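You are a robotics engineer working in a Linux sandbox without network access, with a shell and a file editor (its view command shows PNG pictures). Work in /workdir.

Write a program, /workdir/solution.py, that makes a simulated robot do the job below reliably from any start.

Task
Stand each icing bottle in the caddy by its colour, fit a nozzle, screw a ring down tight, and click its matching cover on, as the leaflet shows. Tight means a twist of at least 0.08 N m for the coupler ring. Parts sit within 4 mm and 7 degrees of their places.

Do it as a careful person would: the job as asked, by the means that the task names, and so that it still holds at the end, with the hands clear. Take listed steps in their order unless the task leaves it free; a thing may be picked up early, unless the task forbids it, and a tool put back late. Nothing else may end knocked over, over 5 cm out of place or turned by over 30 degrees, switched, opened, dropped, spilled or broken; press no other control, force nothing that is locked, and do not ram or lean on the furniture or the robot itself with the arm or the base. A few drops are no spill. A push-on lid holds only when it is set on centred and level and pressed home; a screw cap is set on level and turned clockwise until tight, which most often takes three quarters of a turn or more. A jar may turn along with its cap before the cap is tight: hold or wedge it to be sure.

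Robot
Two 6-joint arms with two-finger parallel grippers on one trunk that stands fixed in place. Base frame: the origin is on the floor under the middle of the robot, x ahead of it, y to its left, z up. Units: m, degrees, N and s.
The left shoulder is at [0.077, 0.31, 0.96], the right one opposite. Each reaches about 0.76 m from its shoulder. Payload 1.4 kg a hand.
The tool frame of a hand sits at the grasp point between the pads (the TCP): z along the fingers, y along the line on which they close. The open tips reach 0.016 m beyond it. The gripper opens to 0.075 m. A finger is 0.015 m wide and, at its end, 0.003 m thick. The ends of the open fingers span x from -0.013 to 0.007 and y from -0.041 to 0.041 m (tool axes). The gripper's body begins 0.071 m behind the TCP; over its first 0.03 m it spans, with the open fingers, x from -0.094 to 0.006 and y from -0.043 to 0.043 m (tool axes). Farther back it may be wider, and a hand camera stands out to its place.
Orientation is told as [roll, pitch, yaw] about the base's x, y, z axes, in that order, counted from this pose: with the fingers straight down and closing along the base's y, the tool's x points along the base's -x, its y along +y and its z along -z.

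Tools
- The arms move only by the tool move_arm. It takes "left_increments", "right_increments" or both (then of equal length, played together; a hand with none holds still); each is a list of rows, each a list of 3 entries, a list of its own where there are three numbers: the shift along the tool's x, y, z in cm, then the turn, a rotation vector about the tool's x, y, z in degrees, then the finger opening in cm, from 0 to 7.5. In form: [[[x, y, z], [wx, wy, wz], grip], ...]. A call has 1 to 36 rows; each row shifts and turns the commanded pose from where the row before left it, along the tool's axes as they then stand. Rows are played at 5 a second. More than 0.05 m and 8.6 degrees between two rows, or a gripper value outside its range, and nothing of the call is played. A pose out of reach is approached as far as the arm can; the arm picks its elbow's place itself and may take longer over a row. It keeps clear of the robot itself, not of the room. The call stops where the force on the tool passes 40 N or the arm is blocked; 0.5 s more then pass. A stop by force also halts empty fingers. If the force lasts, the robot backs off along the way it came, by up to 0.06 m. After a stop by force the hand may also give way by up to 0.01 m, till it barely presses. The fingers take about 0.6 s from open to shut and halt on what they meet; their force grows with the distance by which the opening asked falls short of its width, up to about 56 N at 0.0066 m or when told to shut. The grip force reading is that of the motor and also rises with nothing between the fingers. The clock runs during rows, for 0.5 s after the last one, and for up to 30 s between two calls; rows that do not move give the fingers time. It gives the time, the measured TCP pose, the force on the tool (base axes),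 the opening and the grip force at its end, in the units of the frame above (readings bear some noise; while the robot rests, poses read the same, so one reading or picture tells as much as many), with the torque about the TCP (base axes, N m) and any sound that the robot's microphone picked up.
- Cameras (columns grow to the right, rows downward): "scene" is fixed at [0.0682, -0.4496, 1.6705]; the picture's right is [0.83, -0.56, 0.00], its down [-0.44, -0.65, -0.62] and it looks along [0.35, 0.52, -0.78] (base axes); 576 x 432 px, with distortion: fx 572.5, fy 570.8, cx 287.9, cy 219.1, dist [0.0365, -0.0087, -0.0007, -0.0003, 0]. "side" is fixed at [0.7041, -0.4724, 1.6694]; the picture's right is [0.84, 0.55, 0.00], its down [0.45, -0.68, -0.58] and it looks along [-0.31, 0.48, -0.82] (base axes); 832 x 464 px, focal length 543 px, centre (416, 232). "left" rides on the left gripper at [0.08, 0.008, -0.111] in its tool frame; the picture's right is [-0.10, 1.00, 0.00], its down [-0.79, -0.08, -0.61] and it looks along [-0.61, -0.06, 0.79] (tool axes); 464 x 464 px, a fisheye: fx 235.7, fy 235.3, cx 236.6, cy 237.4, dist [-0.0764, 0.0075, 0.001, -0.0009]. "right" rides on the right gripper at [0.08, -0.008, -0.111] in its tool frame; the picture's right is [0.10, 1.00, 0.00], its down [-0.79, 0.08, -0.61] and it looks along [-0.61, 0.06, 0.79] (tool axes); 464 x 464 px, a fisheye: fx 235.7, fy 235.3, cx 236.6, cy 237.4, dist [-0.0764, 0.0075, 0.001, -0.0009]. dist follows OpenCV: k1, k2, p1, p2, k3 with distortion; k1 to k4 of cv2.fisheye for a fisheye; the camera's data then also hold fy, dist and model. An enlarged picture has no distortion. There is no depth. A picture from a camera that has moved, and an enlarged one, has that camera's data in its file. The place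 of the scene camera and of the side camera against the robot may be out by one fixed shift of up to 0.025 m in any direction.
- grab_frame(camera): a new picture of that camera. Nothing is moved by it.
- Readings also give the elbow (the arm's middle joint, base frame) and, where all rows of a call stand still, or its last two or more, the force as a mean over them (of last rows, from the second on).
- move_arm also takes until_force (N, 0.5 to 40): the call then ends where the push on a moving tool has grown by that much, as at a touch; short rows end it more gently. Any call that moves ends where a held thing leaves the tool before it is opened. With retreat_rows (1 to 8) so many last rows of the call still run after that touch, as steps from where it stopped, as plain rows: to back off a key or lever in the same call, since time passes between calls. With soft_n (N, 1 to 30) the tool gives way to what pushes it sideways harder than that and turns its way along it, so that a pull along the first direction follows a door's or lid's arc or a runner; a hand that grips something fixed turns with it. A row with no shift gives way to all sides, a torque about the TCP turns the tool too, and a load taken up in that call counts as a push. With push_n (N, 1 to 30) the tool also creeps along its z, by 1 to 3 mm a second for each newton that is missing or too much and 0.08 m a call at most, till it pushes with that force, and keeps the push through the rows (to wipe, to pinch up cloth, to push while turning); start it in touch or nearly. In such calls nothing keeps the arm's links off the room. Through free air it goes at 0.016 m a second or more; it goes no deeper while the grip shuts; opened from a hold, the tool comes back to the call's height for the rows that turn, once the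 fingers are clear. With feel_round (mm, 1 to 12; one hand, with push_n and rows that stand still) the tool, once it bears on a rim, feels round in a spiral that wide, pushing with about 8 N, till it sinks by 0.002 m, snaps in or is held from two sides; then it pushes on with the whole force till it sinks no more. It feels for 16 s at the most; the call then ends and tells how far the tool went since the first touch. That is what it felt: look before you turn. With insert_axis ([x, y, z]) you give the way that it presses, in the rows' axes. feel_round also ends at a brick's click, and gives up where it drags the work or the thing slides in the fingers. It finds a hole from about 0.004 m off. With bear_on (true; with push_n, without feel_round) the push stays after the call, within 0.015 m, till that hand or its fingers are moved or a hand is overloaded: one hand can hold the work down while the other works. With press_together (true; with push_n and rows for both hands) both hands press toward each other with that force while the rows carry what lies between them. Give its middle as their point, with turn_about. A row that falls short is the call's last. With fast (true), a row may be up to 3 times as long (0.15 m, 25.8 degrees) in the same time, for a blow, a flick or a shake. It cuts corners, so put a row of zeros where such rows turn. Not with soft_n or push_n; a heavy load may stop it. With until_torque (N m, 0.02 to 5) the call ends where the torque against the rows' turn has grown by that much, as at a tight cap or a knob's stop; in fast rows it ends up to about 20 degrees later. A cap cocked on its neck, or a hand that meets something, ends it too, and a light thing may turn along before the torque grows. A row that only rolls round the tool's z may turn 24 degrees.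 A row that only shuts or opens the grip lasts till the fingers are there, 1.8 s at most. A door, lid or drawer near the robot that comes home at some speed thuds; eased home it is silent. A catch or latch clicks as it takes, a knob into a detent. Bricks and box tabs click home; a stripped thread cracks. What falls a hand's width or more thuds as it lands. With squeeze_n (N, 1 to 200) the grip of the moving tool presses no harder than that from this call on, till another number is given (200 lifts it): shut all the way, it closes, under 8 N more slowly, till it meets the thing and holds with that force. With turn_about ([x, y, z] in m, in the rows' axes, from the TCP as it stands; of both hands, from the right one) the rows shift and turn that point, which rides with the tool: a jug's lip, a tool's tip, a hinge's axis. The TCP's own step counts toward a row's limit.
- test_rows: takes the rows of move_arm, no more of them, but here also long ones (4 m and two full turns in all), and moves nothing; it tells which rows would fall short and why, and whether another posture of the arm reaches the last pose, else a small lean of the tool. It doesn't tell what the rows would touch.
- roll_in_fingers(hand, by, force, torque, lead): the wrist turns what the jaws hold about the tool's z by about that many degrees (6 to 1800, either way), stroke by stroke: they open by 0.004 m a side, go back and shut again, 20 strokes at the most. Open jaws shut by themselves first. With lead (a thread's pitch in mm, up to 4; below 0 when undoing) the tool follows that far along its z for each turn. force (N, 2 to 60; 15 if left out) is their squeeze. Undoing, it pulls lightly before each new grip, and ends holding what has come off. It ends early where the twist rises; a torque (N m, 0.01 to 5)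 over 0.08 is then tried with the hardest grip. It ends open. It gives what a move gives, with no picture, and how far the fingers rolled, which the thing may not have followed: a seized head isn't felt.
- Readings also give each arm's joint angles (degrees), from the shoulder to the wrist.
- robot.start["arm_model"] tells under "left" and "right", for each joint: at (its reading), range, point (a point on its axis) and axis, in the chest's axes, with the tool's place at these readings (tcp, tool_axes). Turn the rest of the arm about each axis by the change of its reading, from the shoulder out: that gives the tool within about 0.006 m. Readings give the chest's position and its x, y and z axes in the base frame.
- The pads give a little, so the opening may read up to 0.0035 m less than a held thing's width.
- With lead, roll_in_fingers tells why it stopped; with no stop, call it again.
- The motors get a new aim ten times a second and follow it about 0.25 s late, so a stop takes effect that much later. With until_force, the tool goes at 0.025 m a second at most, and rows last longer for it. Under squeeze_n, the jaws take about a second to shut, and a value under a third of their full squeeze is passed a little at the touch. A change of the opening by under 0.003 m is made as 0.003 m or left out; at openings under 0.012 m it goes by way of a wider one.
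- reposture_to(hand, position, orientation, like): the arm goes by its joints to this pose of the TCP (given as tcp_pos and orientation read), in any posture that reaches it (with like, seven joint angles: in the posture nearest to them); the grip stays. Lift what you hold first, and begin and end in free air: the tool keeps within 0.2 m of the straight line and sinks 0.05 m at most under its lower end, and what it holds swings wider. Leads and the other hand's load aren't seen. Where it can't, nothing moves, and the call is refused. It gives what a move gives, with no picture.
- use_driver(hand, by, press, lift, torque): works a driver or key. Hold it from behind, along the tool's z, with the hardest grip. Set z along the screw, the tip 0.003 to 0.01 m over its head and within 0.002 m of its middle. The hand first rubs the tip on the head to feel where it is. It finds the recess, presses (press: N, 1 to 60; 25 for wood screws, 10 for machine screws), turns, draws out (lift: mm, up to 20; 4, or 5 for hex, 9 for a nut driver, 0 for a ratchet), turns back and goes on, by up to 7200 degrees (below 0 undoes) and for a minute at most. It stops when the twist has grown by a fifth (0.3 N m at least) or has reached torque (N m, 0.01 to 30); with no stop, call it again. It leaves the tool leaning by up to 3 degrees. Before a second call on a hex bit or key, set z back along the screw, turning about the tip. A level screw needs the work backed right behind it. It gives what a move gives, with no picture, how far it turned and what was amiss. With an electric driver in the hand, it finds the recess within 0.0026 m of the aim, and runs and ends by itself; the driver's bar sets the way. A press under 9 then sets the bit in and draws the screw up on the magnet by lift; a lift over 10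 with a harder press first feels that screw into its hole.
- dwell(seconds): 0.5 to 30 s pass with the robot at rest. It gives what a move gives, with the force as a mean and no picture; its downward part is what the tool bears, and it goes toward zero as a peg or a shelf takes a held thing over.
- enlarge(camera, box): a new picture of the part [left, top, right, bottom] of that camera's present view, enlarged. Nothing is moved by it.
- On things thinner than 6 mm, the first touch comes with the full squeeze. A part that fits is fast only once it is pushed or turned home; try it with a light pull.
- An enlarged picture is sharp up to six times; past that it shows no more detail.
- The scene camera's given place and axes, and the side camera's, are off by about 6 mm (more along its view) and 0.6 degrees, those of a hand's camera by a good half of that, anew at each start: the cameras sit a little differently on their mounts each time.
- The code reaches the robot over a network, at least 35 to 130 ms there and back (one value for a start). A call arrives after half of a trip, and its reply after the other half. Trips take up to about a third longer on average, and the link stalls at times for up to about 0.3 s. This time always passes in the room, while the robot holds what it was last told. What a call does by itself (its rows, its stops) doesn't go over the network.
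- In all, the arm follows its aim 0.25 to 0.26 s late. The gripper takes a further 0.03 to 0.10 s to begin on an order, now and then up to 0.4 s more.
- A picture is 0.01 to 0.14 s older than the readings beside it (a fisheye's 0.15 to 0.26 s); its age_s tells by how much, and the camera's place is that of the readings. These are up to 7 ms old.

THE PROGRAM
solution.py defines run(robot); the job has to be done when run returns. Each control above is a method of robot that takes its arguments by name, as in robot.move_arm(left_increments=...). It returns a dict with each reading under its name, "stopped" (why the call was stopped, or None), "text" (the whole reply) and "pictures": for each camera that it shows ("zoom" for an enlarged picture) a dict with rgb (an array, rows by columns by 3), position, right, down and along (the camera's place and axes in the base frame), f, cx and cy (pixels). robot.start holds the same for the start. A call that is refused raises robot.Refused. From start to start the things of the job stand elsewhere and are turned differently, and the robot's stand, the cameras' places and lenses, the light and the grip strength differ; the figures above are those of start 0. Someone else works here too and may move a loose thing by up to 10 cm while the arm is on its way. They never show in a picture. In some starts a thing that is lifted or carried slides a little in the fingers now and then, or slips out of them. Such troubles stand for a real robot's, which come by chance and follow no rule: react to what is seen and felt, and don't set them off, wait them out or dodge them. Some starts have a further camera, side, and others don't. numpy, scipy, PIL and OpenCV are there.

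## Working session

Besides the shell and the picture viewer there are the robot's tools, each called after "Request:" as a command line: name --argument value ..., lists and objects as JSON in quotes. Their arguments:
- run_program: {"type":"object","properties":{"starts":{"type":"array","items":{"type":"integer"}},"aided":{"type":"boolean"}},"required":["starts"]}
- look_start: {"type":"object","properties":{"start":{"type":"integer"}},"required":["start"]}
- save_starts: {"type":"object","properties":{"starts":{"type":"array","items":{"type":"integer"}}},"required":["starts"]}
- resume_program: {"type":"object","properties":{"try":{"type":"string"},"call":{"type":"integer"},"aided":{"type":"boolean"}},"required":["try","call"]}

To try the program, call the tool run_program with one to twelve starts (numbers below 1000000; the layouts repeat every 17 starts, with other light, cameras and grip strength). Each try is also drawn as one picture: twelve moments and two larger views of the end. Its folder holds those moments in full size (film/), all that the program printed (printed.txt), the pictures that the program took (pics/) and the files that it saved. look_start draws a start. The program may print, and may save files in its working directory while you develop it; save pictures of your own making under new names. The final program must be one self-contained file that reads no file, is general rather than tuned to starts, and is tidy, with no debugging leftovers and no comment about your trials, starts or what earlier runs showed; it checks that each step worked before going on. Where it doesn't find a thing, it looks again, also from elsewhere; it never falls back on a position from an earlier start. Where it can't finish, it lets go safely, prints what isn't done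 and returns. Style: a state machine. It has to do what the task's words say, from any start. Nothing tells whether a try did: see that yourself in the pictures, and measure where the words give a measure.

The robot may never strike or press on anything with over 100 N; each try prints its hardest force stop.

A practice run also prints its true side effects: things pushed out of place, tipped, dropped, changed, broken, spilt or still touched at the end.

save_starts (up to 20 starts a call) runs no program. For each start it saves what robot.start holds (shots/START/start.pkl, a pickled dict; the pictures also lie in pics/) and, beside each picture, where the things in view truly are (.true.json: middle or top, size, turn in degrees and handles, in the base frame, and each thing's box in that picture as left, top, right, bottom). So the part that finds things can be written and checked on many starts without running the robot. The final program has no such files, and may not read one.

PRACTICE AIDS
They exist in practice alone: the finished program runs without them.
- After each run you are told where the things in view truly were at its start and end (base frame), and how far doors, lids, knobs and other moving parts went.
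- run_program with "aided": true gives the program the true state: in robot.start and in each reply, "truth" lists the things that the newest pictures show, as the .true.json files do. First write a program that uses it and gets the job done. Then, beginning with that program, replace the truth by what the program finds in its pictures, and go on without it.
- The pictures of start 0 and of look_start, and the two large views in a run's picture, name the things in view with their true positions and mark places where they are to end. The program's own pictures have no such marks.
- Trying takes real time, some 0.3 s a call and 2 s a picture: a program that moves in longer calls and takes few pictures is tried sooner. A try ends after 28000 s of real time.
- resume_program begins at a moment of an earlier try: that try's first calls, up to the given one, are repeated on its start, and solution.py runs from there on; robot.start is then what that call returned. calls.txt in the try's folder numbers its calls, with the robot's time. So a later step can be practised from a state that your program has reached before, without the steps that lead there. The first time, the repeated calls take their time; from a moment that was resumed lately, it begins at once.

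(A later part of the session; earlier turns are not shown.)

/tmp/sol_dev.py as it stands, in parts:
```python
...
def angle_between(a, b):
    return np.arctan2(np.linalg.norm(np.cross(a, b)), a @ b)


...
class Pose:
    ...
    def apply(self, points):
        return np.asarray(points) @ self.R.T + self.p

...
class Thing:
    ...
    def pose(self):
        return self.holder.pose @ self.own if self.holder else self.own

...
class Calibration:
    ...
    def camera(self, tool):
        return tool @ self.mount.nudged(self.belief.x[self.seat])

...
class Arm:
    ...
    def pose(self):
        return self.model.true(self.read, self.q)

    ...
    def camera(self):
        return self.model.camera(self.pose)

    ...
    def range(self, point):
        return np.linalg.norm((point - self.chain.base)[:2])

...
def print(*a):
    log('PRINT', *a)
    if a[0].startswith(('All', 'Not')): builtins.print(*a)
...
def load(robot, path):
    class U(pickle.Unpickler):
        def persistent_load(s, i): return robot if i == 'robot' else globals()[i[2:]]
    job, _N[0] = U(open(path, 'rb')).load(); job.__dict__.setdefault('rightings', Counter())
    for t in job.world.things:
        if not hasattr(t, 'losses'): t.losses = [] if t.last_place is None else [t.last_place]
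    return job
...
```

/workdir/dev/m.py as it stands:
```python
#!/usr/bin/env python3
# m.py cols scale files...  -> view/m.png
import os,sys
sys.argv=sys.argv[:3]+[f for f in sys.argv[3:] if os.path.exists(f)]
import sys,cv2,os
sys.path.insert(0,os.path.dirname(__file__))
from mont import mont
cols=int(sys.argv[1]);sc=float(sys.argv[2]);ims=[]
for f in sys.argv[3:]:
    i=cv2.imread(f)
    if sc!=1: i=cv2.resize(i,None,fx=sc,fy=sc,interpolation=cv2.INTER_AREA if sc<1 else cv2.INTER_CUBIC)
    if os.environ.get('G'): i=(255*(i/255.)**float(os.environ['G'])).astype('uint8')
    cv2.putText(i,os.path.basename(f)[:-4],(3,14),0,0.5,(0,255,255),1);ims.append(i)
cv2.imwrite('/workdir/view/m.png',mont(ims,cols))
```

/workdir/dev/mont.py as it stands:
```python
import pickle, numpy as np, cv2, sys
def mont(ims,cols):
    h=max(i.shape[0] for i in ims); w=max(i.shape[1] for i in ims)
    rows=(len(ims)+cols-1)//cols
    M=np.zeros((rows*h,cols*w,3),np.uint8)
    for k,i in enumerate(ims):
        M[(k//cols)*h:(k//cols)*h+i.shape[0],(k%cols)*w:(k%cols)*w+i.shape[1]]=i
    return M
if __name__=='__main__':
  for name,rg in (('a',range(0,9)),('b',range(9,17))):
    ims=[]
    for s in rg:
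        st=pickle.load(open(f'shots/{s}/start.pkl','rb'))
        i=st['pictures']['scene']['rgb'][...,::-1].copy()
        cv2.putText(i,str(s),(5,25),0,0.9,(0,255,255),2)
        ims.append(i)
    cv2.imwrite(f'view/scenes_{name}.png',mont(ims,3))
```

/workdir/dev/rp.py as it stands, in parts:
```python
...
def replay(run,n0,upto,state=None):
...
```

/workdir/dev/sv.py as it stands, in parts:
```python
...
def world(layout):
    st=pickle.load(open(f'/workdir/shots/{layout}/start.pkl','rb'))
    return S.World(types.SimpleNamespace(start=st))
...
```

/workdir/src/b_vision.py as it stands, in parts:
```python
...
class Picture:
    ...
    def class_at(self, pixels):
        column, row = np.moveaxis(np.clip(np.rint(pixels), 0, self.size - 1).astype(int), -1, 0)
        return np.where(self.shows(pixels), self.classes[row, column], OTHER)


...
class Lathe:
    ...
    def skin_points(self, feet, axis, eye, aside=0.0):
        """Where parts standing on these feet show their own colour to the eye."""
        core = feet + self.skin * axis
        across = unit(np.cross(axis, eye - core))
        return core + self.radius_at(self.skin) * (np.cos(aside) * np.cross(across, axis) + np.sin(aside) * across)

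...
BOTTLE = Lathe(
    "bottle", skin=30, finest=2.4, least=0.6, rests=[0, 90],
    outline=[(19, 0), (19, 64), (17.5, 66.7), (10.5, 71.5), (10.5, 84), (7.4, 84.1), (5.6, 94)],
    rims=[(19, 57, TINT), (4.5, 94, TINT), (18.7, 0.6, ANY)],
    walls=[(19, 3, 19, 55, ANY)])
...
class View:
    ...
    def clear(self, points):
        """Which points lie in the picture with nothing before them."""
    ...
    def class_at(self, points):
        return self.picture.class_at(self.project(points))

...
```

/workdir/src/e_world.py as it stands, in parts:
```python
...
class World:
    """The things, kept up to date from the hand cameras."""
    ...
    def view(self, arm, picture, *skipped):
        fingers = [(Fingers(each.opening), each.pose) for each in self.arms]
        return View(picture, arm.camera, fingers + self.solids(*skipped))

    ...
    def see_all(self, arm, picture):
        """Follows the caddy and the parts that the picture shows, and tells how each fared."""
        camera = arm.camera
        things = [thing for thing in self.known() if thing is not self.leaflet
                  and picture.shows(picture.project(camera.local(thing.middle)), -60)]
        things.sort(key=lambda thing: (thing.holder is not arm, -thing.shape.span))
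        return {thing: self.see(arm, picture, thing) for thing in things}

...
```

```bash
cd /workdir && cat dev/debug.py && cat dev/x8.py && cat dev/rp.py && ls runs/036_start404 && grep -n "not where\|LOSE\|lose\|ADOPT\|adopt" runs/036_start404/log.txt | head -60
```

```text
# ---- development hooks
import builtins, pickle, time, os
np.set_printoptions(precision=4, suppress=True, linewidth=200)
_LOG = open(os.environ.get('LOGTO', 'log.txt'), 'a')
_N = [0]; _REC = []; _TRUTH = [None]; _T0 = time.time()
def log(*a): builtins.print(*a, file=_LOG, flush=True)
def print(*a):
    log('PRINT', *a)
    if a[0].startswith(('All', 'Not')): builtins.print(*a)
def mm(v): return (np.asarray(v) * 1e3).round(1).tolist()
def dg(v): return (np.asarray(v) / DEG).round(1).tolist()
_call = Link.call
def _logged(self, control, **k):
    r = _call(self, control, **k); _N[0] += 1
    if control in ('grab_frame', 'enlarge'):
        _TRUTH[0] = r.get('truth'); return r
    for a in self.arms:
        if a.side + '_increments' in k or k.get('hand') == a.side:
            extra = [l for l in r['text'].split('\n') if not l.startswith(('left_', 'right_', 'clock', 'chest', 'left joints', 'right joints'))]
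            a._line = (f"#{_N[0]} t{r['clock']} {a.side[0]} n{len(k.get(a.side + '_increments', []))}", {x: y for x, y in k.items() if 'increments' not in x} or '', mm(a.pose.apply(PINCH)), 'F', r[a.side + '_force'], 'T', r[a.side + '_wrist_torque'], 'o', round(a.opening * 1e3, 1), r[a.side + '_gripper_force'], r['stopped'] or '', extra or '')
    return r
Link.call = _logged
_play = Arm.play
def _played(self, path, *a, **k):
    self._line = (); out = _play(self, path, *a, **k)
    log(*self._line, 'lag', mm(self.read.p - self.command.p))
    _REC.append((_N[0], self.side, self.q.copy(), self.command.p, self.command.R, self.read.p, self.read.R, self.value('force'), self.value('wrist_torque')))
    return out
Arm.play = _played
_update = Belief.update
def _updated(self, H, fit, floor): _update(self, H, fit, floor)
_fit = View.fit; _FITS = []
def _fitted(self, *a, **k):
    f = _fit(self, *a, **k); _FITS.append((self, f)); return f
View.fit = _fitted
_photo = Arm.photograph
def _photographed(self, *a):
    pic = _photo(self, *a); _flush(); pic.n = _N[0]; pic.draw = (255 * (pic.rgb[..., ::-1] / 255.) ** .7).astype(np.uint8).copy(); _PIC.append(pic); return pic
Arm.photograph = _photographed
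_PIC = []
def _flush():
    while _PIC:
        pic = _PIC.pop(); os.makedirs('dbg', exist_ok=True); cv2.imwrite(f'dbg/{pic.n:04d}.jpg', pic.draw[::-1, ::-1], [1, 90])
_see = World.see
def _seen(self, arm, picture, thing, **k):
    del _FITS[:]; p0 = thing.pose; out = _see(self, arm, picture, thing, **k)
    fits = [(v, f) for v, f in _FITS if f]
    if fits and hasattr(picture, 'draw'):
        v, f = fits[0]; best = max(fits, key=lambda x: x[1].quality)[1]
        if out != HIDDEN or thing.in_hand:
            p = thing.pose; e = ''
            if _TRUTH[0] and out == SEEN:
                c = [t for t in _TRUTH[0] if t['name'].endswith(thing.shape.name) or thing.shape is COVER and 'cover' in t['name']]
                c = [np.r_[t['centre'][:2], t['foot_top_z'][0]] - np.r_[thing.middle[:2], p.p[2]] for t in c]
                c = min(c, key=np.linalg.norm, default=None)
                if c is not None and np.linalg.norm(c) < .03: e = f'ERR{(-c * 1e3).round().astype(int).tolist()}'
            log(f"   see{arm.side[0]}#{picture.n} {thing}{'*' if thing.in_hand else ''} q" + '/'.join(f'{x.quality:.2f}' for _, x in fits), f"sh{f.share:.2f} n0 d", mm(f.pose.p - p0.p), dg(angle_between(f.pose.axis, p0.axis)), 'own', mm(thing.own.p), 'lean', dg(angle_between(p.axis, UP)), e, '' if out == SEEN else out.upper())
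        for u in v.outline(thing.shape, (f if out == SEEN and len(fits) == 1 else best).pose, 5)[1]:
            x, y = np.round(u).astype(int); picture.draw[y, x] = {SEEN: (0, 255, 0), HIDDEN: (255, 255, 0), MISSING: (0, 0, 255)}[out]
    return out
World.see = _seen
def _wrap(name):
    inner = getattr(Job, name)
    def state(self):
        if os.environ.get('CK', '1') == '1' and name in ('choose', 'lower', 'screw', 'search', 'recover'): save(self, name)
        g = self.grasp
        log(f'== {name} real{time.time() - _T0:.0f}', self.step and (self.step[0].name, COLOUR_NAMES[self.step[1]]), self.part or '',
            (g.arm.side, 'tilt', dg(np.arctan2(-g.hold.axis[0], -g.hold.axis[2])), 'yaw', dg(g.yaw), round(float(g.score), 2)) if g and name in ('fetch', 'lower') else '', self.spot and ('SPOT', mm(self.spot.foot.p)) or '')
        if STOP(self, name): _flush(); pickle.dump(_REC, open('rec.pkl', 'wb')); return None
        try: return inner(self)
        except Trouble: raise
        except Exception:
            import traceback; log('CRASH', traceback.format_exc()); builtins.print('CRASH'); return None
        finally:
            _flush()
            if name == 'finish': pickle.dump(_REC, open('rec.pkl', 'wb'))
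    state.__name__ = name; setattr(Job, name, state)
for _n in ('survey', 'search', 'choose', 'fetch', 'carry', 'lower', 'set_down', 'release', 'inspect', 'press', 'press_on_top', 'screw', 'recover', 'finish', 'review', 'set_upright', 'unscrew'):
    if hasattr(Job, _n): _wrap(_n)
def STOP(job, name): return False
class _P(pickle.Pickler):
    def persistent_id(s, o):
        if isinstance(o, type) and globals().get(o.__name__) is o: return 'g:' + o.__name__
        if isinstance(o, (Lathe, Block)): return 'g:' + o.name.upper()
        if o is s.robot: return 'robot'
def save(job, name):
    os.makedirs('ck', exist_ok=True); link = job.world.link; state = link.state
    link.state = {k: v for k, v in state.items() if k != 'pictures'}
    for a in job.world.arms: a.lens.soft = a.lens.rgb = a.lens.classes = None
    with open(f'ck/{_N[0]:04d}_{name}.ck', 'wb') as f:
        p = _P(f); p.robot = link.robot; p.dump((job, _N[0]))
    link.state = state
def load(robot, path):
    class U(pickle.Unpickler):
        def persistent_load(s, i): return robot if i == 'robot' else globals()[i[2:]]
    job, _N[0] = U(open(path, 'rb')).load(); job.__dict__.setdefault('rightings', Counter())
    for t in job.world.things:
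        if not hasattr(t, 'losses'): t.losses = [] if t.last_place is None else [t.last_place]
    return job
def resume(robot, path):
    job = load(robot, path); job.survey = getattr(job, path.split('/')[-1][5:-3]); job.run()


# dev only: bottle stage, each bottle let go once in mid-travel
_RNG = []; _DROPPED = set(); _ARMED = []
_travel8 = Job.travel
def travel(self, arm, goal):
    if not _RNG: _RNG.append(np.random.default_rng(int(abs(self.world.left.read.p[0]) * 1e7) % 100000))
    p = self.part
    if p and p.in_hand and not self.spot and p not in _DROPPED:
        _DROPPED.add(p); self.park(self.world.other(arm)); _ARMED.append(p)
    _travel8(self, arm, goal)
Job.travel = travel
_rows8 = Arm.rows
def rows(self, path, step, turn):
    out = _rows8(self, path, step, turn)
    if _ARMED:
        p = _ARMED.pop(); n = len(out); k = int(_RNG[0].integers(n // 4, max(n - 2, n // 4 + 1)))
        for r in out[k:k + 3]: r[2] = self.opening * 100 + 1.2
        log('DROP', p, k, n)
    return out
Arm.rows = rows
_righting8 = Planner.righting
def righting(self, source):
    t = time.time(); g, spot = _righting8(self, source); m = source.foot.apply(source.shape.middle)
    log('RIGHTING at', mm(m), 'hd', dg(heading(source.foot.axis)), f'{time.time() - t:.0f}s', g and (g.arm.side, 'pinch', mm(g.pinch.height), mm(g.pinch.opening), 'roll', dg(g.pinch.roll), 'tilt', dg(g.tilt), round(float(g.score), 2), 'lean', dg(spot.lean)))
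    return g, spot
Planner.righting = righting
def STOP(job, name):
    st = job.open_steps()
    return name == 'choose' and job.world.caddy.known and (not st or st[0][0] is not BOTTLE) or time.time() - _T0 > 3300
# offline vision replay: for n,job,arm,pic in replay(run, ck_number, upto)
import sys,os,glob,json,pickle,re,subprocess,importlib.util,numpy as np,cv2
os.environ['LOGTO']=os.environ.get('LOGTO','/tmp/rp.log');os.environ['CK']='0'
src=''.join(open(f).read() for f in sorted(glob.glob('/workdir/src/*.py'))+['/workdir/dev/debug.py'])
open('/tmp/sol_dev.py','w').write(src);sys.path.insert(0,'/tmp');import sol_dev as S
_M={}
def pic_data(run,n):
    if run not in _M:
        a=sorted(int(x[:4]) for x in os.listdir(run+'/dbg'));b=sorted((x for x in os.listdir(run+'/pics') if x.endswith('.json') and 'true' not in x and not x.startswith('000')),key=lambda x:int(x.split('_')[0]))
        _M[run]=dict(zip(a,b))
    if n not in _M[run]: return None
    f=[run+'/pics/'+_M[run][n]]
    d=json.load(open(f[0]));d['rgb']=cv2.imread(f[0][:-4]+'png')[...,::-1].copy();return d
_C={}
def replay(run,n0,upto,state=None):
    run=glob.glob(f'/workdir/runs/{run}')[0]
    if run not in _C:
        op={int(m[1]):float(m[2])/1e3 for m in re.finditer(r'^#(\d+) .* o ([\d.]+) ',open(run+'/log.txt').read(),re.M)}
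        _C[run]=({r[0]:r for r in pickle.load(open(run+'/rec.pkl','rb'))},op)
    rec,op=_C[run]
    job=S.load(object(),glob.glob(f'{run}/ck/{n0:04d}_{state or "*"}.ck')[0]);w=job.world
    for n in range(n0+1,upto+1):
        if n in rec:
            r=rec[n];a=getattr(w,r[1]);a.model.moved(r[2]-a.q);a.q=r[2];a.read=S.Pose(r[5],r[6]);w.link.state[r[1]+'_opening']=op.get(n,a.opening)
            continue
        d=pic_data(run,n)
        if d is None: continue
        p=S.Picture(d);a=min(w.arms,key=lambda a:np.linalg.norm(a.camera.p-p.given.p));a.read=p.given@a.model.mount.inverse()
        p.n=n;p.draw=(255*(p.rgb[...,::-1]/255.)**.7).astype(np.uint8).copy()
        yield n,job,a,p
def cks(run,state):
    return [int(os.path.basename(f)[:4]) for f in sorted(glob.glob(f'/workdir/runs/{run}/ck/*_{state}.ck'))]
calls.txt
ck
dbg
film
film.png
log.txt
pics
printed.txt
rec.pkl
solution.py
290:PRINT fetch: the yellow bottle is not where it was
478:PRINT fetch: the yellow bottle is not where it was
504:PRINT fetch: the yellow bottle is not where it was
691:PRINT fetch: the yellow bottle is not where it was
942:PRINT fetch: the green bottle is not where it was
```

```bash
cd /workdir && cat src/d_arm.py && cat dev/sv3.py | head -60
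```

```text
# ---------------------------------------------------------------- one arm

class Trouble(Exception):
    """A step did not work; the state machine decides what to do about it."""


class Link:
    """The robot, its latest readings and what it has heard."""

    def __init__(self, robot):
        self.robot, self.state = robot, robot.start
        self.arms, self.heard, self.settled = [], "", True

    def call(self, control, **arguments):
        try:
            reply = getattr(self.robot, control)(**arguments)
        except self.robot.Refused as refusal:
            raise Trouble(f"{control} was refused: {refusal}")
        self.heard += str(reply.get("heard", ""))
        self.settled = control != "move_arm"
        if "left_tcp_pos" in reply:
            self.state = reply
            for arm in self.arms:
                arm.refresh()
        return reply


class Arm:
    """Moves one hand to true poses and looks through its camera.

    Rows are steps of a commanded pose that cannot be read, so the arm keeps its own reckoning of it. In free
    air that reckoning is drawn towards the reading, which also makes up for what the soft joints leave over.
    """

    CATCH_UP = 0.5

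    def __init__(self, link, belief, side):
        self.link, self.side = link, side
        start = link.state
        self.chain = Chain(start["arm_model"][side], np.array(start["chest position"]))
        self.sign = np.sign(self.chain.base[1])
        self.lens = Picture(start["pictures"][side])
        self.q = self.joints()
        self.command = self.read = self.reading()
        self.grip = min(self.opening, 0.075)
        self.model = Calibration(belief, self.chain, self.read.inverse() @ self.lens.given)
        link.arms.append(self)

    def value(self, name):
        return np.array(self.link.state[f"{self.side}_{name}"], float)

    def joints(self):
        return self.value("joint angles")[Chain.JOINTS] * DEG

    def reading(self):
        turn = Rotation.from_euler("xyz", self.value("orientation"), degrees=True).as_matrix()
        return Pose(self.value("tcp_pos"), turn @ FINGERS_DOWN)

    def refresh(self):
        self.model.moved(self.joints() - self.q)
        self.q, self.read = self.joints(), self.reading()

    @property
    def opening(self):
        return float(self.value("opening"))

    @property
    def pose(self):
        return self.model.true(self.read, self.q)

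    @property
    def camera(self):
        return self.model.camera(self.pose)

    def sensitivity(self, point):
        return self.model.sensitivity(self.pose, self.q, point)

    def camera_sensitivity(self, point):
        H = self.sensitivity(point)
        H[:, self.model.seat] = twist_map(self.camera.p, point, self.pose.R)
        return H

    def bearing(self, point):
        return heading(point - self.chain.base)

    def range(self, point):
        return np.linalg.norm((point - self.chain.base)[:2])

    def posture(self, goal):
        seed = np.r_[self.q[0] + wrap(self.bearing(goal.p) - self.bearing(self.read.p)) / self.chain.axes[0, 2],
                     np.array([30, 90, 50, 90, 0]) * DEG]
        return self.model.posture(goal, seed)

    def margin(self, goal, push=0):
        """How far that pose is within reach, as an angle; the hand has to stay off the robot's posts and trunk."""
        lens = goal.apply(self.model.mount.p)
        outward = (lens - self.chain.base) @ flat(self.bearing(goal.p))
        by_trunk = goal.p[0] < 0.17 and self.sign * goal.p[1] < 0.28
        if outward < (0.16 if lens[2] < 0.89 else 0.085) or by_trunk or self.range(goal.p) > 0.72:
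            return -1.0
        q = self.posture(goal)
        if q is None:
            return -1.0
        return min(self.chain.margin(q), self.chain.margin(self.chain.pressing(q, push)) + 2 * DEG if push else 1.0)

    def readings_for(self, goals):
        """The readings at which the tool is truly at these poses."""
        now, *postures = (self.posture(goal) for goal in [self.pose, *goals])
        if any(q is None for q in postures):
            raise Trouble(f"a pose is out of the {self.side} arm's reach")
        misread = self.chain.forward(self.q if now is None else now)[0].inverse() @ self.read
        return [self.chain.forward(q)[0] @ misread for q in postures]

    def rows(self, path, step, turn):
        """Rows that take the commanded pose along a path."""
        rows, here = [], self.command
        for goal in path:
            twist = here.twist_to(goal)
            count = int(max(np.linalg.norm(twist[:3]) / step, np.linalg.norm(twist[3:]) / turn)) + 1
            for _ in range(count):
                rows.append([(here.R.T @ twist[:3] / count * 100).tolist(),
                             (here.R.T @ twist[3:] / count / DEG).tolist(), self.grip * 100])
                here = here.nudged(twist / count)
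        return rows

    def play(self, path, step=0.035, turn=8 * DEG, rest=0, **options):
        """Takes the commanded pose along a path. Returns why that was cut short, or None."""
        rows = self.rows(path, step, turn) + [[[0, 0, 0], [0, 0, 0], self.grip * 100]] * rest
        for first in range(0, len(rows), 36):
            reply = self.link.call("move_arm", **{f"{self.side}_increments": rows[first:first + 36]}, **options)
            if reply["stopped"] or "out of reach" in reply["text"]:
                self.command = self.read
                return reply["stopped"] or "out of reach"
        self.command = path[-1] if path else self.command
        return None

    def follow(self, path, **pace):
        """Takes the commanded pose along a path that has to be run to its end."""
        stop = self.play(path, **pace)
        if stop:
            raise Trouble(f"the {self.side} arm stopped: {stop}")

    @property
    def blocked(self):
        """Whether something holds the hand up."""
        return (self.read.p - self.command.p)[2] > 2.2 * MM and self.value("force")[2] > 5.0

    def go(self, *goals, **pace):
        """Moves through true poses. Returns False if something holds the hand up at the end."""
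        self.follow(self.readings_for(goals), **pace)
        if self.blocked:
            return False
        self.command = self.command.nudged(self.CATCH_UP * self.command.twist_to(self.read))
        return True

    def pressing(self, read, force):
        """The command at which the hand, standing at that reading, presses straight down."""
        q = self.chain.solve(read, self.q)
        if q is None:
            raise Trouble(f"a pose is out of the {self.side} arm's reach")
        return self.chain.forward(self.chain.pressing(q, force))[0]

    def creep(self, rest):
        """How far the pressing hand has truly gone sideways from where it stood at that reading."""
        flex = self.chain.flex(self.q, max(self.value("force")[2], 0))
        return (self.read.apply(PINCH) + flex - rest.apply(PINCH)) * [1, 1, 0]

    def set_grip(self, opening, **options):
        self.grip = opening
        self.play([], rest=2, **options)

    def photograph(self, point=None, radius=None):
        """A whole picture, or an enlarged one of a ball round that point. Pictures lag, so the arms rest first."""
        if not self.link.settled:
            self.link.call("dwell", seconds=0.5)
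        if point is None:
            data = self.link.call("grab_frame", camera=self.side)["pictures"][self.side]
        else:
            local = self.camera.local(point)
            half = np.clip(radius / np.linalg.norm(local) * self.lens.focal[0], 36, 110)
            middle = np.clip(self.lens.project(local), half, self.lens.size - half)
            box = [int(v) for v in np.r_[middle - half, middle + half]]
            data = self.link.call("enlarge", camera=self.side, box=box)["pictures"]["zoom"]
        picture = Picture(data)
        self.read = picture.given @ self.model.mount.inverse()
        return picture
# whole offline survey: caddy error, arms placed, things found
from sv import *
import time
for n,d in list(runs().items())[int(sys.argv[1])::2]:
    w=world(n%17);T=caddy_truth(n%17);out=[];t=time.time()
    for j in pictures(d):
        arm,p=pose_arm(w,j);w.take_in(arm,p)
        out.append((arm.side[0]+('+' if arm in w.placed else '-'),)+((tuple(((w.caddy.pose.p-T.p)[:2]*1e3).round().astype(int).tolist()),) if w.caddy.known else ()))
    tr=[t_ for t_ in truth(n%17) if 'icing bottle' in t_['name']]
    e=[round(1e3*np.linalg.norm(b.pose.p[:2]-next(x for x in tr if x['name'].startswith(S.COLOUR_NAMES[b.colour]))['centre'][:2])) if b.known else None for b in w.parts[:4]]
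    print(n,*out,'leaf',w.leaflet.known,e,f'{time.time()-t:.0f}s',flush=True)
```

```bash
cd /workdir && sed -n 255,292p runs/036_start404/log.txt | cut -c1-210; echo ...; sed -n 460,506p runs/036_start404/log.txt | cut -c1-210
```

```text
#180 t341.7 l n11  [499.5, 338.3, 921.9] F [-5.9, -0.1, -1.4] T [-0.01, -0.01, -0.07] o 75.0 0.1   lag [-1.9, -0.8, -0.0]
   seel#182 blue bottle q0.89 sh1.00 n0 d [-0.2, 0.7, 1.0] 0.0 own [429.3, 289.0, 740.5] lean 0.1 ERR[-3, -3, 0] 
#183 t348.8 l n10  [250.9, 459.6, 958.4] F [3.5, 1.4, 1.8] T [0.02, 0.0, 0.07] o 75.0 0.0   lag [0.8, -0.5, -1.6]
#184 t352.2 r n14  [514.4, -246.8, 920.8] F [-5.9, -0.1, -0.7] T [-0.01, 0.04, 0.05] o 74.8 0.0   lag [-2.8, 2.8, -1.2]
#187 t358.3 r n13  [250.6, -459.5, 959.5] F [1.7, -0.3, 0.0] T [-0.07, 0.0, -0.06] o 74.8 0.0   lag [0.5, 0.4, -0.4]
#188 t360.3 l n7  [248.8, 301.6, 922.4] F [3.9, 0.9, 2.0] T [-0.05, 0.0, -0.02] o 75.0 0.0   lag [-1.3, -0.8, 0.5]
   seel#190 caddy q0.91 sh1.00 n0 d [-0.6, 0.1, 0.1] 0.1 own [395.1, -53.3, 739.8] lean 0.3 ERR[-6, -3, 0] 
   seel#190 pink bottle q0.93 sh0.84 n0 d [-1.1, 0.8, 2.0] 0.3 own [313.9, 203.7, 740.6] lean 0.1 ERR[-3, -3, 1] 
   seel#190 green bottle q0.86/0.86 sh1.00 n0 d [-0.5, 1.0, 1.3] 0.3 own [284.4, 132.5, 740.6] lean 0.2 ERR[-4, -2, 1] 
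   seel#190 blue bottle q0.87/0.92 sh1.00 n0 d [-0.3, -0.5, 0.7] 0.2 own [429.2, 288.9, 740.5] lean 0.1 ERR[-3, -3, 0] 
#191 t366.6 l n7  [381.1, 388.2, 922.3] F [-5.3, -1.4, -1.1] T [-0.05, 0.07, -0.03] o 75.0 0.1   lag [-0.4, -1.8, 0.3]
   seel#193 pink bottle q0.86 sh0.29 n0 d [0.5, 0.9, 1.1] 0.2 own [314.0, 203.7, 740.6] lean 0.1 ERR[-3, -3, 1] 
   seel#193 blue bottle q0.90 sh1.00 n0 d [-1.5, 1.0, 2.0] 0.3 own [429.2, 288.9, 740.5] lean 0.1 ERR[-3, -3, 0] 
#194 t374.0 l n6  [250.9, 461.2, 959.9] F [-0.4, -0.4, -3.6] T [0.11, -0.03, 0.06] o 75.0 0.0   lag [0.8, 1.0, -0.0]
#195 t376.0 r n7  [232.9, -407.5, 922.4] F [2.5, -1.9, 2.0] T [0.07, 0.01, 0.04] o 74.8 0.1   lag [-1.9, 2.0, 0.3]
   seer#197 caddy q0.88 sh0.51 n0 d [0.7, 0.9, 0.3] 0.1 own [395.1, -53.3, 739.8] lean 0.3 ERR[-6, -3, 0] 
#198 t380.6 r n6  [248.8, -460.9, 959.2] F [-1.5, 0.7, -1.5] T [0.02, -0.04, -0.05] o 74.8 0.0   lag [-1.3, -1.0, -0.7]
#199 t383.8 l n13  [517.2, 284.5, 923.0] F [-6.5, 0.1, -0.9] T [-0.03, 0.03, -0.11] o 75.0 0.0   lag [-2.6, -1.4, 1.1]
   seel#201 blue bottle q0.83/0.76 sh0.89 n0 d [-0.1, 0.0, 3.7] 0.6 own [429.2, 288.9, 740.5] lean 0.2 ERR[-3, -3, 1] 
#202 t390.6 l n12  [252.8, 460.9, 961.6] F [-2.1, -1.5, -1.1] T [0.04, -0.08, -0.03] o 75.0 0.0   lag [2.7, 0.8, 1.5]
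#203 t393.8 r n13  [518.3, -332.2, 923.8] F [-5.3, 1.4, -1.1] T [0.04, 0.05, 0.03] o 74.8 0.0   lag [-0.5, 1.0, 1.9]
#206 t398.1 r n7  [505.7, -184.0, 923.5] F [-2.4, 0.3, -0.4] T [0.01, -0.04, -0.04] o 74.8 0.1   lag [0.7, -0.2, 1.6]
   seer#208 caddy q0.79/0.77 sh0.36 n0 d [-0.3, 0.1, 0.3] 0.2 own [395.1, -53.3, 739.8] lean 0.3 ERR[-6, -3, 0] 
#209 t404.9 r n14  [248.9, -461.6, 958.1] F [3.3, -2.9, 2.3] T [-0.03, -0.04, -0.03] o 74.8 0.0   lag [-1.2, -1.9, -1.9]
#210 t406.9 l n7  [268.3, 432.8, 921.2] F [1.1, 1.0, 1.1] T [-0.07, 0.02, -0.04] o 75.0 0.0   lag [-1.3, -0.2, -0.8]
   seel#212 pink bottle q0.86/0.86 sh0.85 n0 d [-0.8, 0.9, 1.2] 0.3 own [313.9, 203.7, 740.6] lean 0.1 ERR[-3, -3, 1] 
   seel#212 blue bottle q0.92 sh1.00 n0 d [0.1, -0.8, 0.6] 0.3 own [429.2, 288.9, 740.5] lean 0.2 ERR[-3, -3, 1] 
   seel#212 yellow bottle q0.81 sh0.71 n0 d [2.6, 0.5, -1.9] 0.7 own [455.6, 484.3, 762.9] lean 90.5  
== choose real584 None   
RIGHTING at [457.0, 437.4, 762.5] hd -88.4 0s ('left', 'pinch', 50.0, 53.0, 'roll', 0.0, 'tilt', -90.5, 1.42, 'lean', -90.0)
== fetch real585 ('bottle', 'yellow') yellow bottle ('left', 'tilt', -90.5, 'yaw', 91.6, 1.42) ('SPOT', [420.0, 220.0, 740.0])
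#213 t414.5 l n11  [457.1, 436.4, 910.8] F [-6.5, -2.9, -1.3] T [0.05, -0.01, -0.06] o 54.0 0.1   lag [0.0, 2.0, -1.2]
   seel#215 yellow bottle q0.58/0.63 sh1.00 n0 d [4.4, -4.4, 10.1] 2.1 own [458.7, 484.7, 761.9] lean 90.9  
   seel#215 blue bottle q0.71/0.76 sh1.00 n0 d [-1.8, -2.3, -4.1] 0.5 own [428.8, 289.0, 740.8] lean 0.1 ERR[-3, -3, 1] 
#216 t417.6 l n6  [457.9, 434.5, 820.2] F [2.6, 1.7, 0.6] T [-0.02, 0.03, -0.02] o 54.0 0.0   lag [-1.2, -0.1, -0.9]
PRINT fetch: the yellow bottle is not where it was
== recover real597 ('bottle', 'yellow') yellow bottle  ('SPOT', [420.0, 220.0, 740.0])
#220 t420.0 l n1  [456.2, 433.2, 818.9] F [6.3, 3.9, -0.9] T [-0.03, 0.03, -0.04] o 54.0 0.1   lag [-1.2, -0.6, -1.2]
...
#410 t826.2 l n13  [413.1, 82.1, 925.4] F [-4.8, 3.1, -1.0] T [-0.09, 0.05, -0.04] o 75.0 0.1   lag [-0.2, -2.1, 3.5]
   seel#412 caddy q0.92 sh0.60 n0 d [-0.1, 0.2, 0.1] 0.5 own [394.8, -53.0, 739.7] lean 0.4 ERR[-6, -3, 0] 
   seel#412 pink bottle q0.90 sh1.00 n0 d [-1.2, -0.3, 0.5] 0.4 own [313.4, 203.9, 740.8] lean 0.2 ERR[-4, -3, 1] 
   seel#412 green bottle q0.86/0.83 sh0.52 n0 d [-0.2, 0.1, -0.0] 0.3 own [283.9, 132.7, 740.8] lean 0.2 ERR[-4, -2, 1] 
   seel#412 blue bottle q0.89 sh1.00 n0 d [0.6, -0.0, -0.4] 0.4 own [428.6, 288.8, 740.9] lean 0.2 ERR[-4, -3, 1] 
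   seel#412 yellow bottle q0.92 sh1.00 n0 d [-0.4, -0.8, 1.0] 0.5 own [408.2, 141.1, 759.1] lean 89.7 ERR[-5, -3, 19] 
== choose real1191 None   
RIGHTING at [369.4, 167.7, 759.3] hd 145.5 0s ('left', 'pinch', 50.0, 53.0, 'roll', 0.0, 'tilt', -59.7, 1.13, 'lean', -12.0)
== fetch real1192 ('bottle', 'yellow') yellow bottle ('left', 'tilt', -59.7, 'yaw', -34.5, 1.13) ('SPOT', [240.0, 0.0, 740.0])
#413 t834.6 l n11  [341.9, 187.7, 910.7] F [2.6, -1.2, 0.2] T [0.03, -0.01, 0.04] o 54.0 0.0   lag [-0.2, 1.0, -1.3]
   seel#415 caddy q0.94 sh1.00 n0 d [-0.6, -0.4, -0.3] 0.4 own [394.8, -53.0, 739.7] lean 0.4 ERR[-6, -3, 0] 
   seel#415 pink bottle q0.82/0.81 sh1.00 n0 d [-0.4, 0.3, 1.6] 0.5 own [313.4, 203.9, 740.8] lean 0.2 ERR[-4, -3, 1] 
   seel#415 yellow bottle q0.93 sh0.79 n0 d [0.0, 0.1, -1.1] 0.2 own [408.2, 141.4, 758.5] lean 89.9 ERR[-4, -3, 18] 
   seel#415 green bottle q0.93 sh1.00 n0 d [-0.5, 0.8, 1.4] 0.3 own [283.9, 132.7, 740.9] lean 0.2 ERR[-4, -2, 1] 
   seel#415 blue bottle q0.92 sh1.00 n0 d [-0.1, 0.2, 0.4] 0.3 own [428.6, 288.8, 740.9] lean 0.2 ERR[-4, -3, 1] 
#416 t838.0 l n7  [340.1, 188.6, 810.8] F [-1.4, -0.1, 2.9] T [0.03, 0.04, 0.04] o 54.0 0.0   lag [-2.0, 1.4, 0.3]
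   seel#418 pink bottle q0.88/0.88 sh0.80 n0 d [-1.1, 0.6, -0.4] 0.7 own [313.3, 203.9, 740.8] lean 0.2 ERR[-4, -3, 1] 
   seel#419 pink bottle q0.87/0.88 sh0.81 n0 d [-0.5, 0.2, 0.3] 0.4 own [313.3, 203.9, 740.8] lean 0.2 ERR[-4, -3, 1] 
PRINT fetch: the yellow bottle is not where it was
== recover real1205 ('bottle', 'yellow') yellow bottle  ('SPOT', [240.0, 0.0, 740.0])
#420 t840.6 l n1  [338.9, 189.5, 809.9] F [2.0, -2.0, -0.3] T [0.05, 0.08, 0.02] o 54.0 0.1   lag [-1.5, 1.1, -1.1]
#421 t842.0 l n4  [326.9, 198.3, 834.3] F [2.3, -1.9, -1.3] T [0.0, -0.04, 0.02] o 54.0 0.0   lag [1.0, 0.3, -1.0]
== choose real1207 ('bottle', 'yellow') yellow bottle  ('SPOT', [240.0, 0.0, 740.0])
== search real1207 None   
#422 t844.2 l n8  [287.4, 203.8, 921.9] F [-4.7, 3.6, -2.2] T [-0.01, -0.02, -0.08] o 75.0 0.1   lag [0.9, 0.5, 0.1]
   seel#424 caddy q0.88 sh0.68 n0 d [0.3, -0.9, -0.6] 0.1 own [394.8, -53.0, 739.7] lean 0.4 ERR[-6, -3, 0] 
   seel#424 pink bottle q0.83/0.84 sh1.00 n0 d [-0.9, 0.2, 3.0] 0.3 own [313.4, 203.9, 740.8] lean 0.2 ERR[-4, -3, 1] 
   seel#424 green bottle q0.86/0.88 sh1.00 n0 d [-0.9, 0.9, 1.9] 0.1 own [283.9, 132.7, 740.9] lean 0.2 ERR[-4, -2, 1] 
   seel#424 blue bottle q0.92 sh1.00 n0 d [0.4, -0.1, -0.0] 0.0 own [428.6, 288.8, 740.9] lean 0.2 ERR[-4, -3, 1] 
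#425 t850.8 l n5  [238.7, 111.5, 920.1] F [-2.5, 2.5, -1.8] T [0.03, 0.03, 0.04] o 75.0 0.1   lag [-1.5, 1.3, -1.9]
   seel#427 caddy q0.88 sh0.97 n0 d [0.1, 0.7, 0.1] 0.1 own [394.8, -53.0, 739.7] lean 0.4 ERR[-6, -3, 0] 
   seel#427 pink bottle q0.88 sh1.00 n0 d [0.2, 0.2, 0.6] 0.4 own [313.4, 203.9, 740.8] lean 0.2 ERR[-4, -3, 1] 
   seel#427 green bottle q0.91 sh1.00 n0 d [-0.7, 0.4, 1.4] 0.1 own [283.9, 132.7, 740.9] lean 0.2 ERR[-4, -2, 1] 
   seel#427 blue bottle q0.89 sh1.00 n0 d [1.3, 0.4, -1.0] 0.1 own [428.6, 288.8, 740.9] lean 0.2 ERR[-4, -3, 1] 
   seel#427 yellow bottle q0.86 sh0.95 n0 d [-0.6, 0.2, 1.1] 1.0 own [360.2, 174.3, 759.0] lean 90.8  
== choose real1223 None   
RIGHTING at [399.1, 147.9, 758.4] hd -34.2 0s ('left', 'pinch', 50.0, 53.0, 'roll', 0.0, 'tilt', 90.8, 1.9, 'lean', 90.0)
== fetch real1223 ('bottle', 'yellow') yellow bottle ('left', 'tilt', 90.8, 'yaw', -34.2, 1.9) ('SPOT', [400.0, 460.0, 740.0])
#428 t856.5 l n7  [400.3, 144.9, 913.8] F [-5.3, 2.7, -1.4] T [-0.04, -0.04, 0.07] o 54.0 0.1   lag [-1.3, -1.3, 1.7]
   seel#430 caddy q0.96 sh0.91 n0 d [-0.9, -0.9, -1.0] 0.1 own [394.8, -53.0, 739.7] lean 0.4 ERR[-6, -3, 0] 
   seel#430 pink bottle q0.80/0.82 sh1.00 n0 d [-0.3, -0.0, -1.9] 0.6 own [313.4, 203.9, 740.8] lean 0.2 ERR[-4, -3, 1] 
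   seel#430 yellow bottle q0.90 sh1.00 n0 d [-0.2, 0.1, 1.8] 0.3 own [360.2, 174.3, 759.0] lean 90.8  MISSING
   seel#430 green bottle q0.74/0.76 sh1.00 n0 d [-1.1, -1.0, -3.6] 0.6 own [283.9, 132.7, 740.8] lean 0.2 ERR[-4, -2, 1] 
   seel#430 blue bottle q0.90 sh1.00 n0 d [-0.8, -0.1, 1.6] 0.3 own [428.7, 288.8, 740.9] lean 0.2 ERR[-3, -3, 1] 
PRINT fetch: the yellow bottle is not where it was
== recover real1233 ('bottle', 'yellow') yellow bottle  ('SPOT', [400.0, 460.0, 740.0])
#431 t861.5 l n1  [401.7, 144.8, 913.8] F [-7.9, 4.0, -2.9] T [-0.06, 0.03, 0.04] o 54.0 0.0   lag [0.5, -0.3, 0.2]
```

```bash
cd /workdir && d=runs/036_start404/dbg && python3 dev/m.py 3 0.8 $d/0415.jpg $d/0418.jpg $d/0419.jpg $d/0212.jpg $d/0215.jpg $d/0218.jpg && ls $d | wc -l
```

```text
338
```

View /workdir/view/m.png

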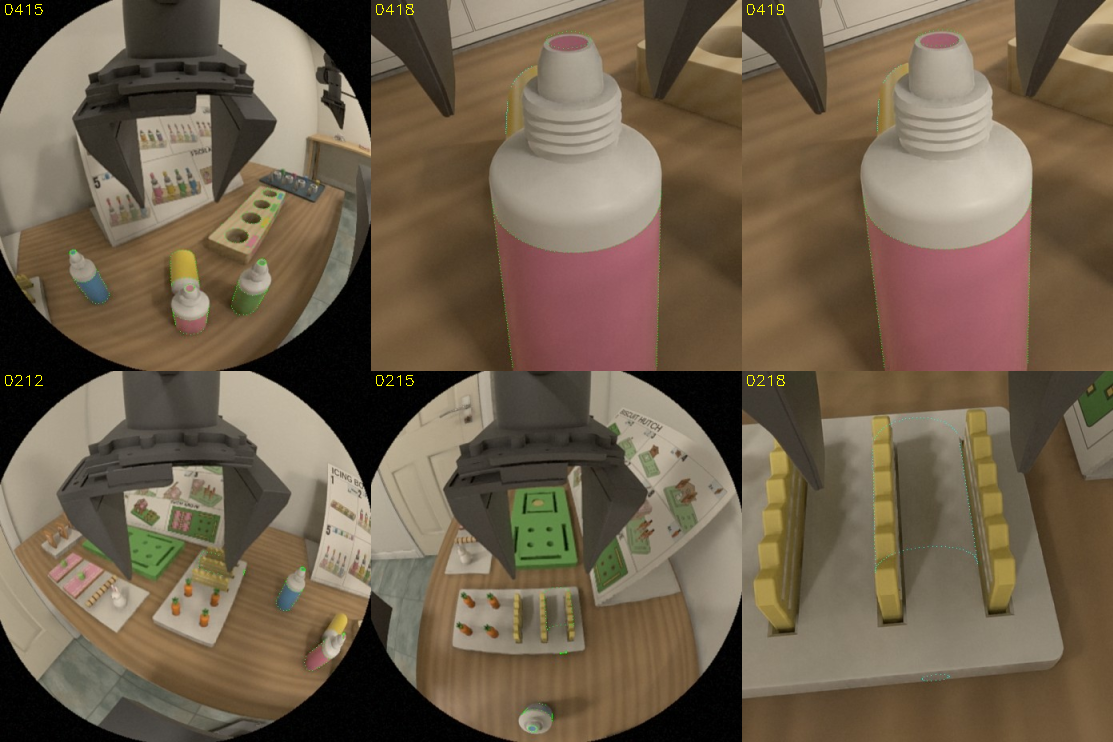

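```bash
cd /workdir && nproc && cat > dev/bs.py <<'E'
# body colour share of bottles in replayed segments
import sys;sys.path.insert(0,'/workdir/dev')
from rp import *
import time
def body(view,pose,colour):
    feet=pose.p+np.linspace(-.022,.022,5)[:,None,None]*pose.axis
    pts=S.BOTTLE.skin_points(feet,pose.axis,view.camera.p,np.linspace(-.8,.8,7)[:,None]).reshape(-1,3)
    c=view.clear(pts);k=view.class_at(pts[c])
    return c.sum(),(k==colour).mean() if c.any() else -1,S.angle_between(pose.axis,view.camera.p-pose.apply(S.BOTTLE.middle))/S.DEG
OUT=[]
_s=S.World.see
def see(self,arm,pic,thing,**k):
    out=_s(self,arm,pic,thing,**k)
    if thing.shape is S.BOTTLE and out==S.SEEN:
        v=self.view(arm,pic,thing);n,b,a=body(v,thing.pose,thing.colour)
        OUT.append((RUN,pic.n,thing.colour,'hand' if thing.in_hand else 'caddy' if thing.holder else 'lying' if thing.fallen else 'up',int(bool(pic.lens)),n,round(b,2),round(a),(thing.middle*1e3).round().astype(int).tolist()))
    return out
S.World.see=see
for RUN in sys.argv[1:]:
    allck=sorted((int(os.path.basename(f)[:4]),os.path.basename(f)[5:-3]) for f in glob.glob(f'/workdir/runs/{RUN}/ck/*.ck'))
    for (a,st),(b,_) in zip(allck,allck[1:]):
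        if b<=a: continue
        k=0
        for n,job,arm,p in replay(RUN,a,b,st):
            job.world.see_all(arm,p);k+=1
            if k>=3: break
    pickle.dump(OUT,open(f'/tmp/bs_{RUN}.pkl','wb'));print(RUN,len(OUT),flush=True);del OUT[:]
E
ls runs/036_start403/rec.pkl runs/036_start40*/rec.pkl; (timeout 560 python3 dev/bs.py 036_start400 036_start403 036_start406 036_start401 > /tmp/a.log 2>&1 & timeout 560 python3 dev/bs.py 036_start404 036_start407 036_start402 > /tmp/b.log 2>&1; wait); tail -5 /tmp/a.log /tmp/b.log
```

```text
2
runs/036_start400/rec.pkl
runs/036_start401/rec.pkl
runs/036_start402/rec.pkl
runs/036_start403/rec.pkl
runs/036_start403/rec.pkl
runs/036_start404/rec.pkl
runs/036_start405/rec.pkl
runs/036_start406/rec.pkl
runs/036_start407/rec.pkltail: option used in invalid context -- 5
```

```bash
cd /workdir && cat /tmp/a.log /tmp/b.log; python3 - <<'E'
import pickle,glob,numpy as np,collections
R=[r for f in glob.glob('/tmp/bs_*.pkl') for r in pickle.load(open(f,'rb'))]
print(len(R))
for kind in ('up','lying','caddy','hand'):
  for col in range(4):
    x=np.array([r[6] for r in R if r[3]==kind and r[2]==col and r[5]>=8 and 25<r[7]<155])
    if len(x): print(kind,col,len(x),np.percentile(x,[0,2,10,50]).round(2))
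for r in R:
    if r[5]>=8 and 25<r[7]<155 and r[6]<0.75: print(r)
E
```

```text
036_start400 118
036_start403 101
036_start406 138
036_start401 108
036_start404 113
036_start407 59
036_start402 104
741
up 0 123 [0.86 0.97 1.   1.  ]
up 1 119 [0.82 0.84 0.97 1.  ]
up 2 112 [0.6  0.78 0.89 1.  ]
up 3 166 [0.6  0.78 0.89 0.97]
lying 0 6 [1. 1. 1. 1.]
lying 1 26 [0.11 0.12 0.64 0.97]
lying 2 7 [0.37 0.44 0.73 1.  ]
lying 3 4 [0.11 0.11 0.12 0.5 ]
caddy 0 27 [0.   0.47 0.9  1.  ]
caddy 1 17 [0.86 0.89 0.95 1.  ]
caddy 2 15 [1. 1. 1. 1.]
caddy 3 3 [0.56 0.57 0.61 0.81]
hand 0 11 [1. 1. 1. 1.]
hand 1 11 [1. 1. 1. 1.]
hand 2 11 [1. 1. 1. 1.]
hand 3 11 [0.89 0.89 0.89 0.97]
('036_start400', 324, 3, 'up', 1, np.int64(35), np.float64(0.6), 29, [397, 322, 787])
('036_start402', 177, 1, 'lying', 0, np.int64(35), np.float64(0.66), 26, [346, 77, 758])
('036_start402', 178, 1, 'lying', 0, np.int64(35), np.float64(0.69), 26, [346, 77, 758])
('036_start402', 381, 0, 'caddy', 0, np.int64(21), np.float64(0.0), 69, [522, 214, 794])
('036_start402', 487, 3, 'caddy', 0, np.int64(9), np.float64(0.56), 54, [509, 15, 794])
('036_start403', 419, 2, 'lying', 1, np.int64(35), np.float64(0.37), 38, [554, 661, 764])
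('036_start401', 290, 1, 'lying', 0, np.int64(35), np.float64(0.66), 27, [398, 143, 759])
('036_start401', 291, 1, 'lying', 0, np.int64(35), np.float64(0.63), 27, [398, 143, 759])
('036_start401', 325, 2, 'up', 1, np.int64(35), np.float64(0.6), 47, [440, 366, 787])
('036_start404', 215, 1, 'lying', 1, np.int64(35), np.float64(0.11), 74, [458, 438, 761])
('036_start404', 430, 3, 'up', 1, np.int64(35), np.float64(0.6), 28, [429, 289, 788])
('036_start404', 1034, 3, 'up', 1, np.int64(35), np.float64(0.74), 27, [428, 289, 788])
('036_start407', 960, 1, 'lying', 1, np.int64(33), np.float64(0.12), 68, [483, 546, 757])
('036_start406', 615, 3, 'lying', 0, np.int64(35), np.float64(0.14), 26, [489, 293, 758])
('036_start406', 616, 3, 'lying', 0, np.int64(35), np.float64(0.11), 26, [489, 293, 758])
```

```bash
cd /workdir && for s in 403 404 407; do echo "--- $s"; grep -n "DROP\|PRINT\|== search\|RIGHTING" runs/036_start$s/log.txt | cut -c1-170 | awk '{print}' | tail -22; ls runs/036_start$s/ck | tr '\n' ' ' | tail -c 500; echo; done; python3 dev/m.py 3 0.6 runs/036_start403/film/11_*scene*.png runs/036_start404/film/11_*scene*.png runs/036_start407/film/11_*scene*.png 2>&1 | tail -1; ls runs/036_start403/film
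```

```text
--- 403
262:PRINT fetch: the green bottle is not where it was
266:== search real414 None   
399:== search real797 None   
511:== search real1126 None   
538:RIGHTING at [553.2, 642.0, 763.2] hd -89.7 0s ('left', 'pinch', 50.0, 53.0, 'roll', 0.0, 'tilt', -46.0, 1.55, 'lean', -0.0)
542:PRINT fetch: something is in the way over the green bottle
547:RIGHTING at [553.2, 642.0, 763.2] hd -89.7 0s ('left', 'pinch', 50.0, 53.0, 'roll', 0.0, 'tilt', -46.0, 1.55, 'lean', -0.0)
551:PRINT fetch: the green bottle is not where it was
555:== search real1210 None   
690:== search real1577 None   
803:== search real1857 None   
934:DROP blue bottle 9 19
936:PRINT carry: the blue bottle is not between the fingers
952:PRINT inspect: the blue bottle is not seen where it was set down
956:== search real2137 None   
1103:== search real2669 None   
1170:RIGHTING at [465.6, 229.2, 759.6] hd -178.3 3s ('left', 'pinch', 30.0, 53.0, 'roll', 0.0, 'tilt', -89.6, 1.91, 'lean', -90.0)
1178:PRINT fetch: the blue bottle is not where it was
1182:== search real2968 None   
1214:RIGHTING at [498.0, 228.3, 758.7] hd 30.7 0s ('left', 'pinch', 50.0, 53.0, 'roll', 0.0, 'tilt', 90.8, 1.5, 'lean', 90.0)
1221:PRINT fetch: the blue bottle is not where it was
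1225:== search real3068 None   
74_recover.ck 0175_choose.ck 0175_search.ck 0299_choose.ck 0299_search.ck 0400_choose.ck 0400_search.ck 0416_choose.ck 0420_recover.ck 0422_choose.ck 0425_recover.ck 0426_choose.ck 0426_search.ck 0553_choose.ck 0553_search.ck 0651_choose.ck 0651_search.ck 0730_choose.ck 0754_recover.ck 0762_recover.ck 0763_choose.ck 0763_search.ck 0920_choose.ck 0920_search.ck 0988_choose.ck 0992_recover.ck 0993_choose.ck 0993_search.ck 1017_choose.ck 1020_recover.ck 1021_choose.ck 1021_search.ck 1160_choose.ck 
--- 404
419:== search real997 None   
467:RIGHTING at [369.4, 167.7, 759.3] hd 145.5 0s ('left', 'pinch', 50.0, 53.0, 'roll', 0.0, 'tilt', -59.7, 1.13, 'lean', -12.0)
478:PRINT fetch: the yellow bottle is not where it was
483:== search real1207 None   
496:RIGHTING at [399.1, 147.9, 758.4] hd -34.2 0s ('left', 'pinch', 50.0, 53.0, 'roll', 0.0, 'tilt', 90.8, 1.9, 'lean', 90.0)
504:PRINT fetch: the yellow bottle is not where it was
508:== search real1236 None   
658:== search real1702 None   
680:RIGHTING at [369.5, 168.1, 759.7] hd 146.1 0s ('left', 'pinch', 50.0, 53.0, 'roll', 0.0, 'tilt', -59.2, 1.14, 'lean', -12.0)
691:PRINT fetch: the yellow bottle is not where it was
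696:== search real1756 None   
778:DROP green bottle 7 14
780:PRINT carry: the green bottle is not between the fingers
798:PRINT inspect: the green bottle is not seen where it was set down
802:== search real1935 None   
927:== search real2349 None   
936:RIGHTING at [450.0, 557.7, 763.0] hd 179.2 0s ('left', 'pinch', 50.0, 53.0, 'roll', 0.0, 'tilt', -50.2, 1.73, 'lean', -0.0)
942:PRINT fetch: the green bottle is not where it was
946:== search real2397 None   
998:== search real2568 None   
1107:== search real3082 None   
1115:== search real3094 None   
357_search.ck 0412_choose.ck 0419_recover.ck 0421_choose.ck 0421_search.ck 0427_choose.ck 0430_recover.ck 0431_choose.ck 0431_search.ck 0596_choose.ck 0596_search.ck 0609_choose.ck 0616_recover.ck 0618_choose.ck 0618_search.ck 0662_choose.ck 0685_recover.ck 0694_recover.ck 0695_choose.ck 0695_search.ck 0837_choose.ck 0837_search.ck 0843_choose.ck 0846_recover.ck 0847_choose.ck 0847_search.ck 0891_choose.ck 0891_search.ck 1021_choose.ck 1021_search.ck 1025_choose.ck 1025_search.ck 1128_choose.ck 
--- 407
76:== search real87 None   
112:DROP green bottle 5 10
120:PRINT lower: the green bottle is not between the fingers
137:PRINT inspect: the green bottle is not seen where it was set down
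141:== search real155 None   
177:DROP yellow bottle 6 16
179:PRINT carry: the yellow bottle is not between the fingers
191:PRINT inspect: the yellow bottle is not seen where it was set down
195:== search real210 None   
225:DROP pink bottle 14 21
227:PRINT carry: the pink bottle is not between the fingers
247:PRINT inspect: the pink bottle is not seen where it was set down
251:== search real268 None   
401:== search real692 None   
536:== search real1089 None   
676:== search real1535 None   
819:== search real2008 None   
918:== search real2394 None   
967:RIGHTING at [549.7, 647.2, 763.9] hd -94.7 0s ('left', 'pinch', 50.0, 53.0, 'roll', 0.0, 'tilt', -49.5, 1.59, 'lean', -0.0)
972:PRINT fetch: the green bottle is not where it was
976:== search real2593 None   
1075:== search real3050 None   
052_choose.ck 0078_lower.ck 0079_recover.ck 0090_recover.ck 0091_choose.ck 0091_search.ck 0095_choose.ck 0118_recover.ck 0126_recover.ck 0127_choose.ck 0127_search.ck 0131_choose.ck 0153_recover.ck 0162_recover.ck 0163_choose.ck 0163_search.ck 0310_choose.ck 0310_search.ck 0451_choose.ck 0451_search.ck 0606_choose.ck 0606_search.ck 0777_choose.ck 0777_search.ck 0898_choose.ck 0898_search.ck 0957_choose.ck 0960_recover.ck 0961_choose.ck 0961_search.ck 1097_choose.ck 1097_search.ck 1237_choose.ck 
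ValueError: max() iterable argument is empty
00_0s.png
01_47s.png
02_127s.png
03_198s.png
04_401s.png
05_627s.png
06_864s.png
07_1068s.png
08_1463s.png
09_1803s.png
10_2344s.png
11_2576s.png
```

```bash
cd /workdir && f(){ ls runs/036_start$1/dbg | awk -v a=$2 '{n=substr($1,1,4)+0; if(n>a && k<'$3'){print "runs/036_start'$1'/dbg/"$1; k++}}'; }; python3 dev/m.py 4 0.72 $(f 403 763 2) $(f 403 993 2) $(f 404 695 2) $(f 407 163 2) $(f 407 310 2) $(f 402 1 0)
```

```text
(no output)
```

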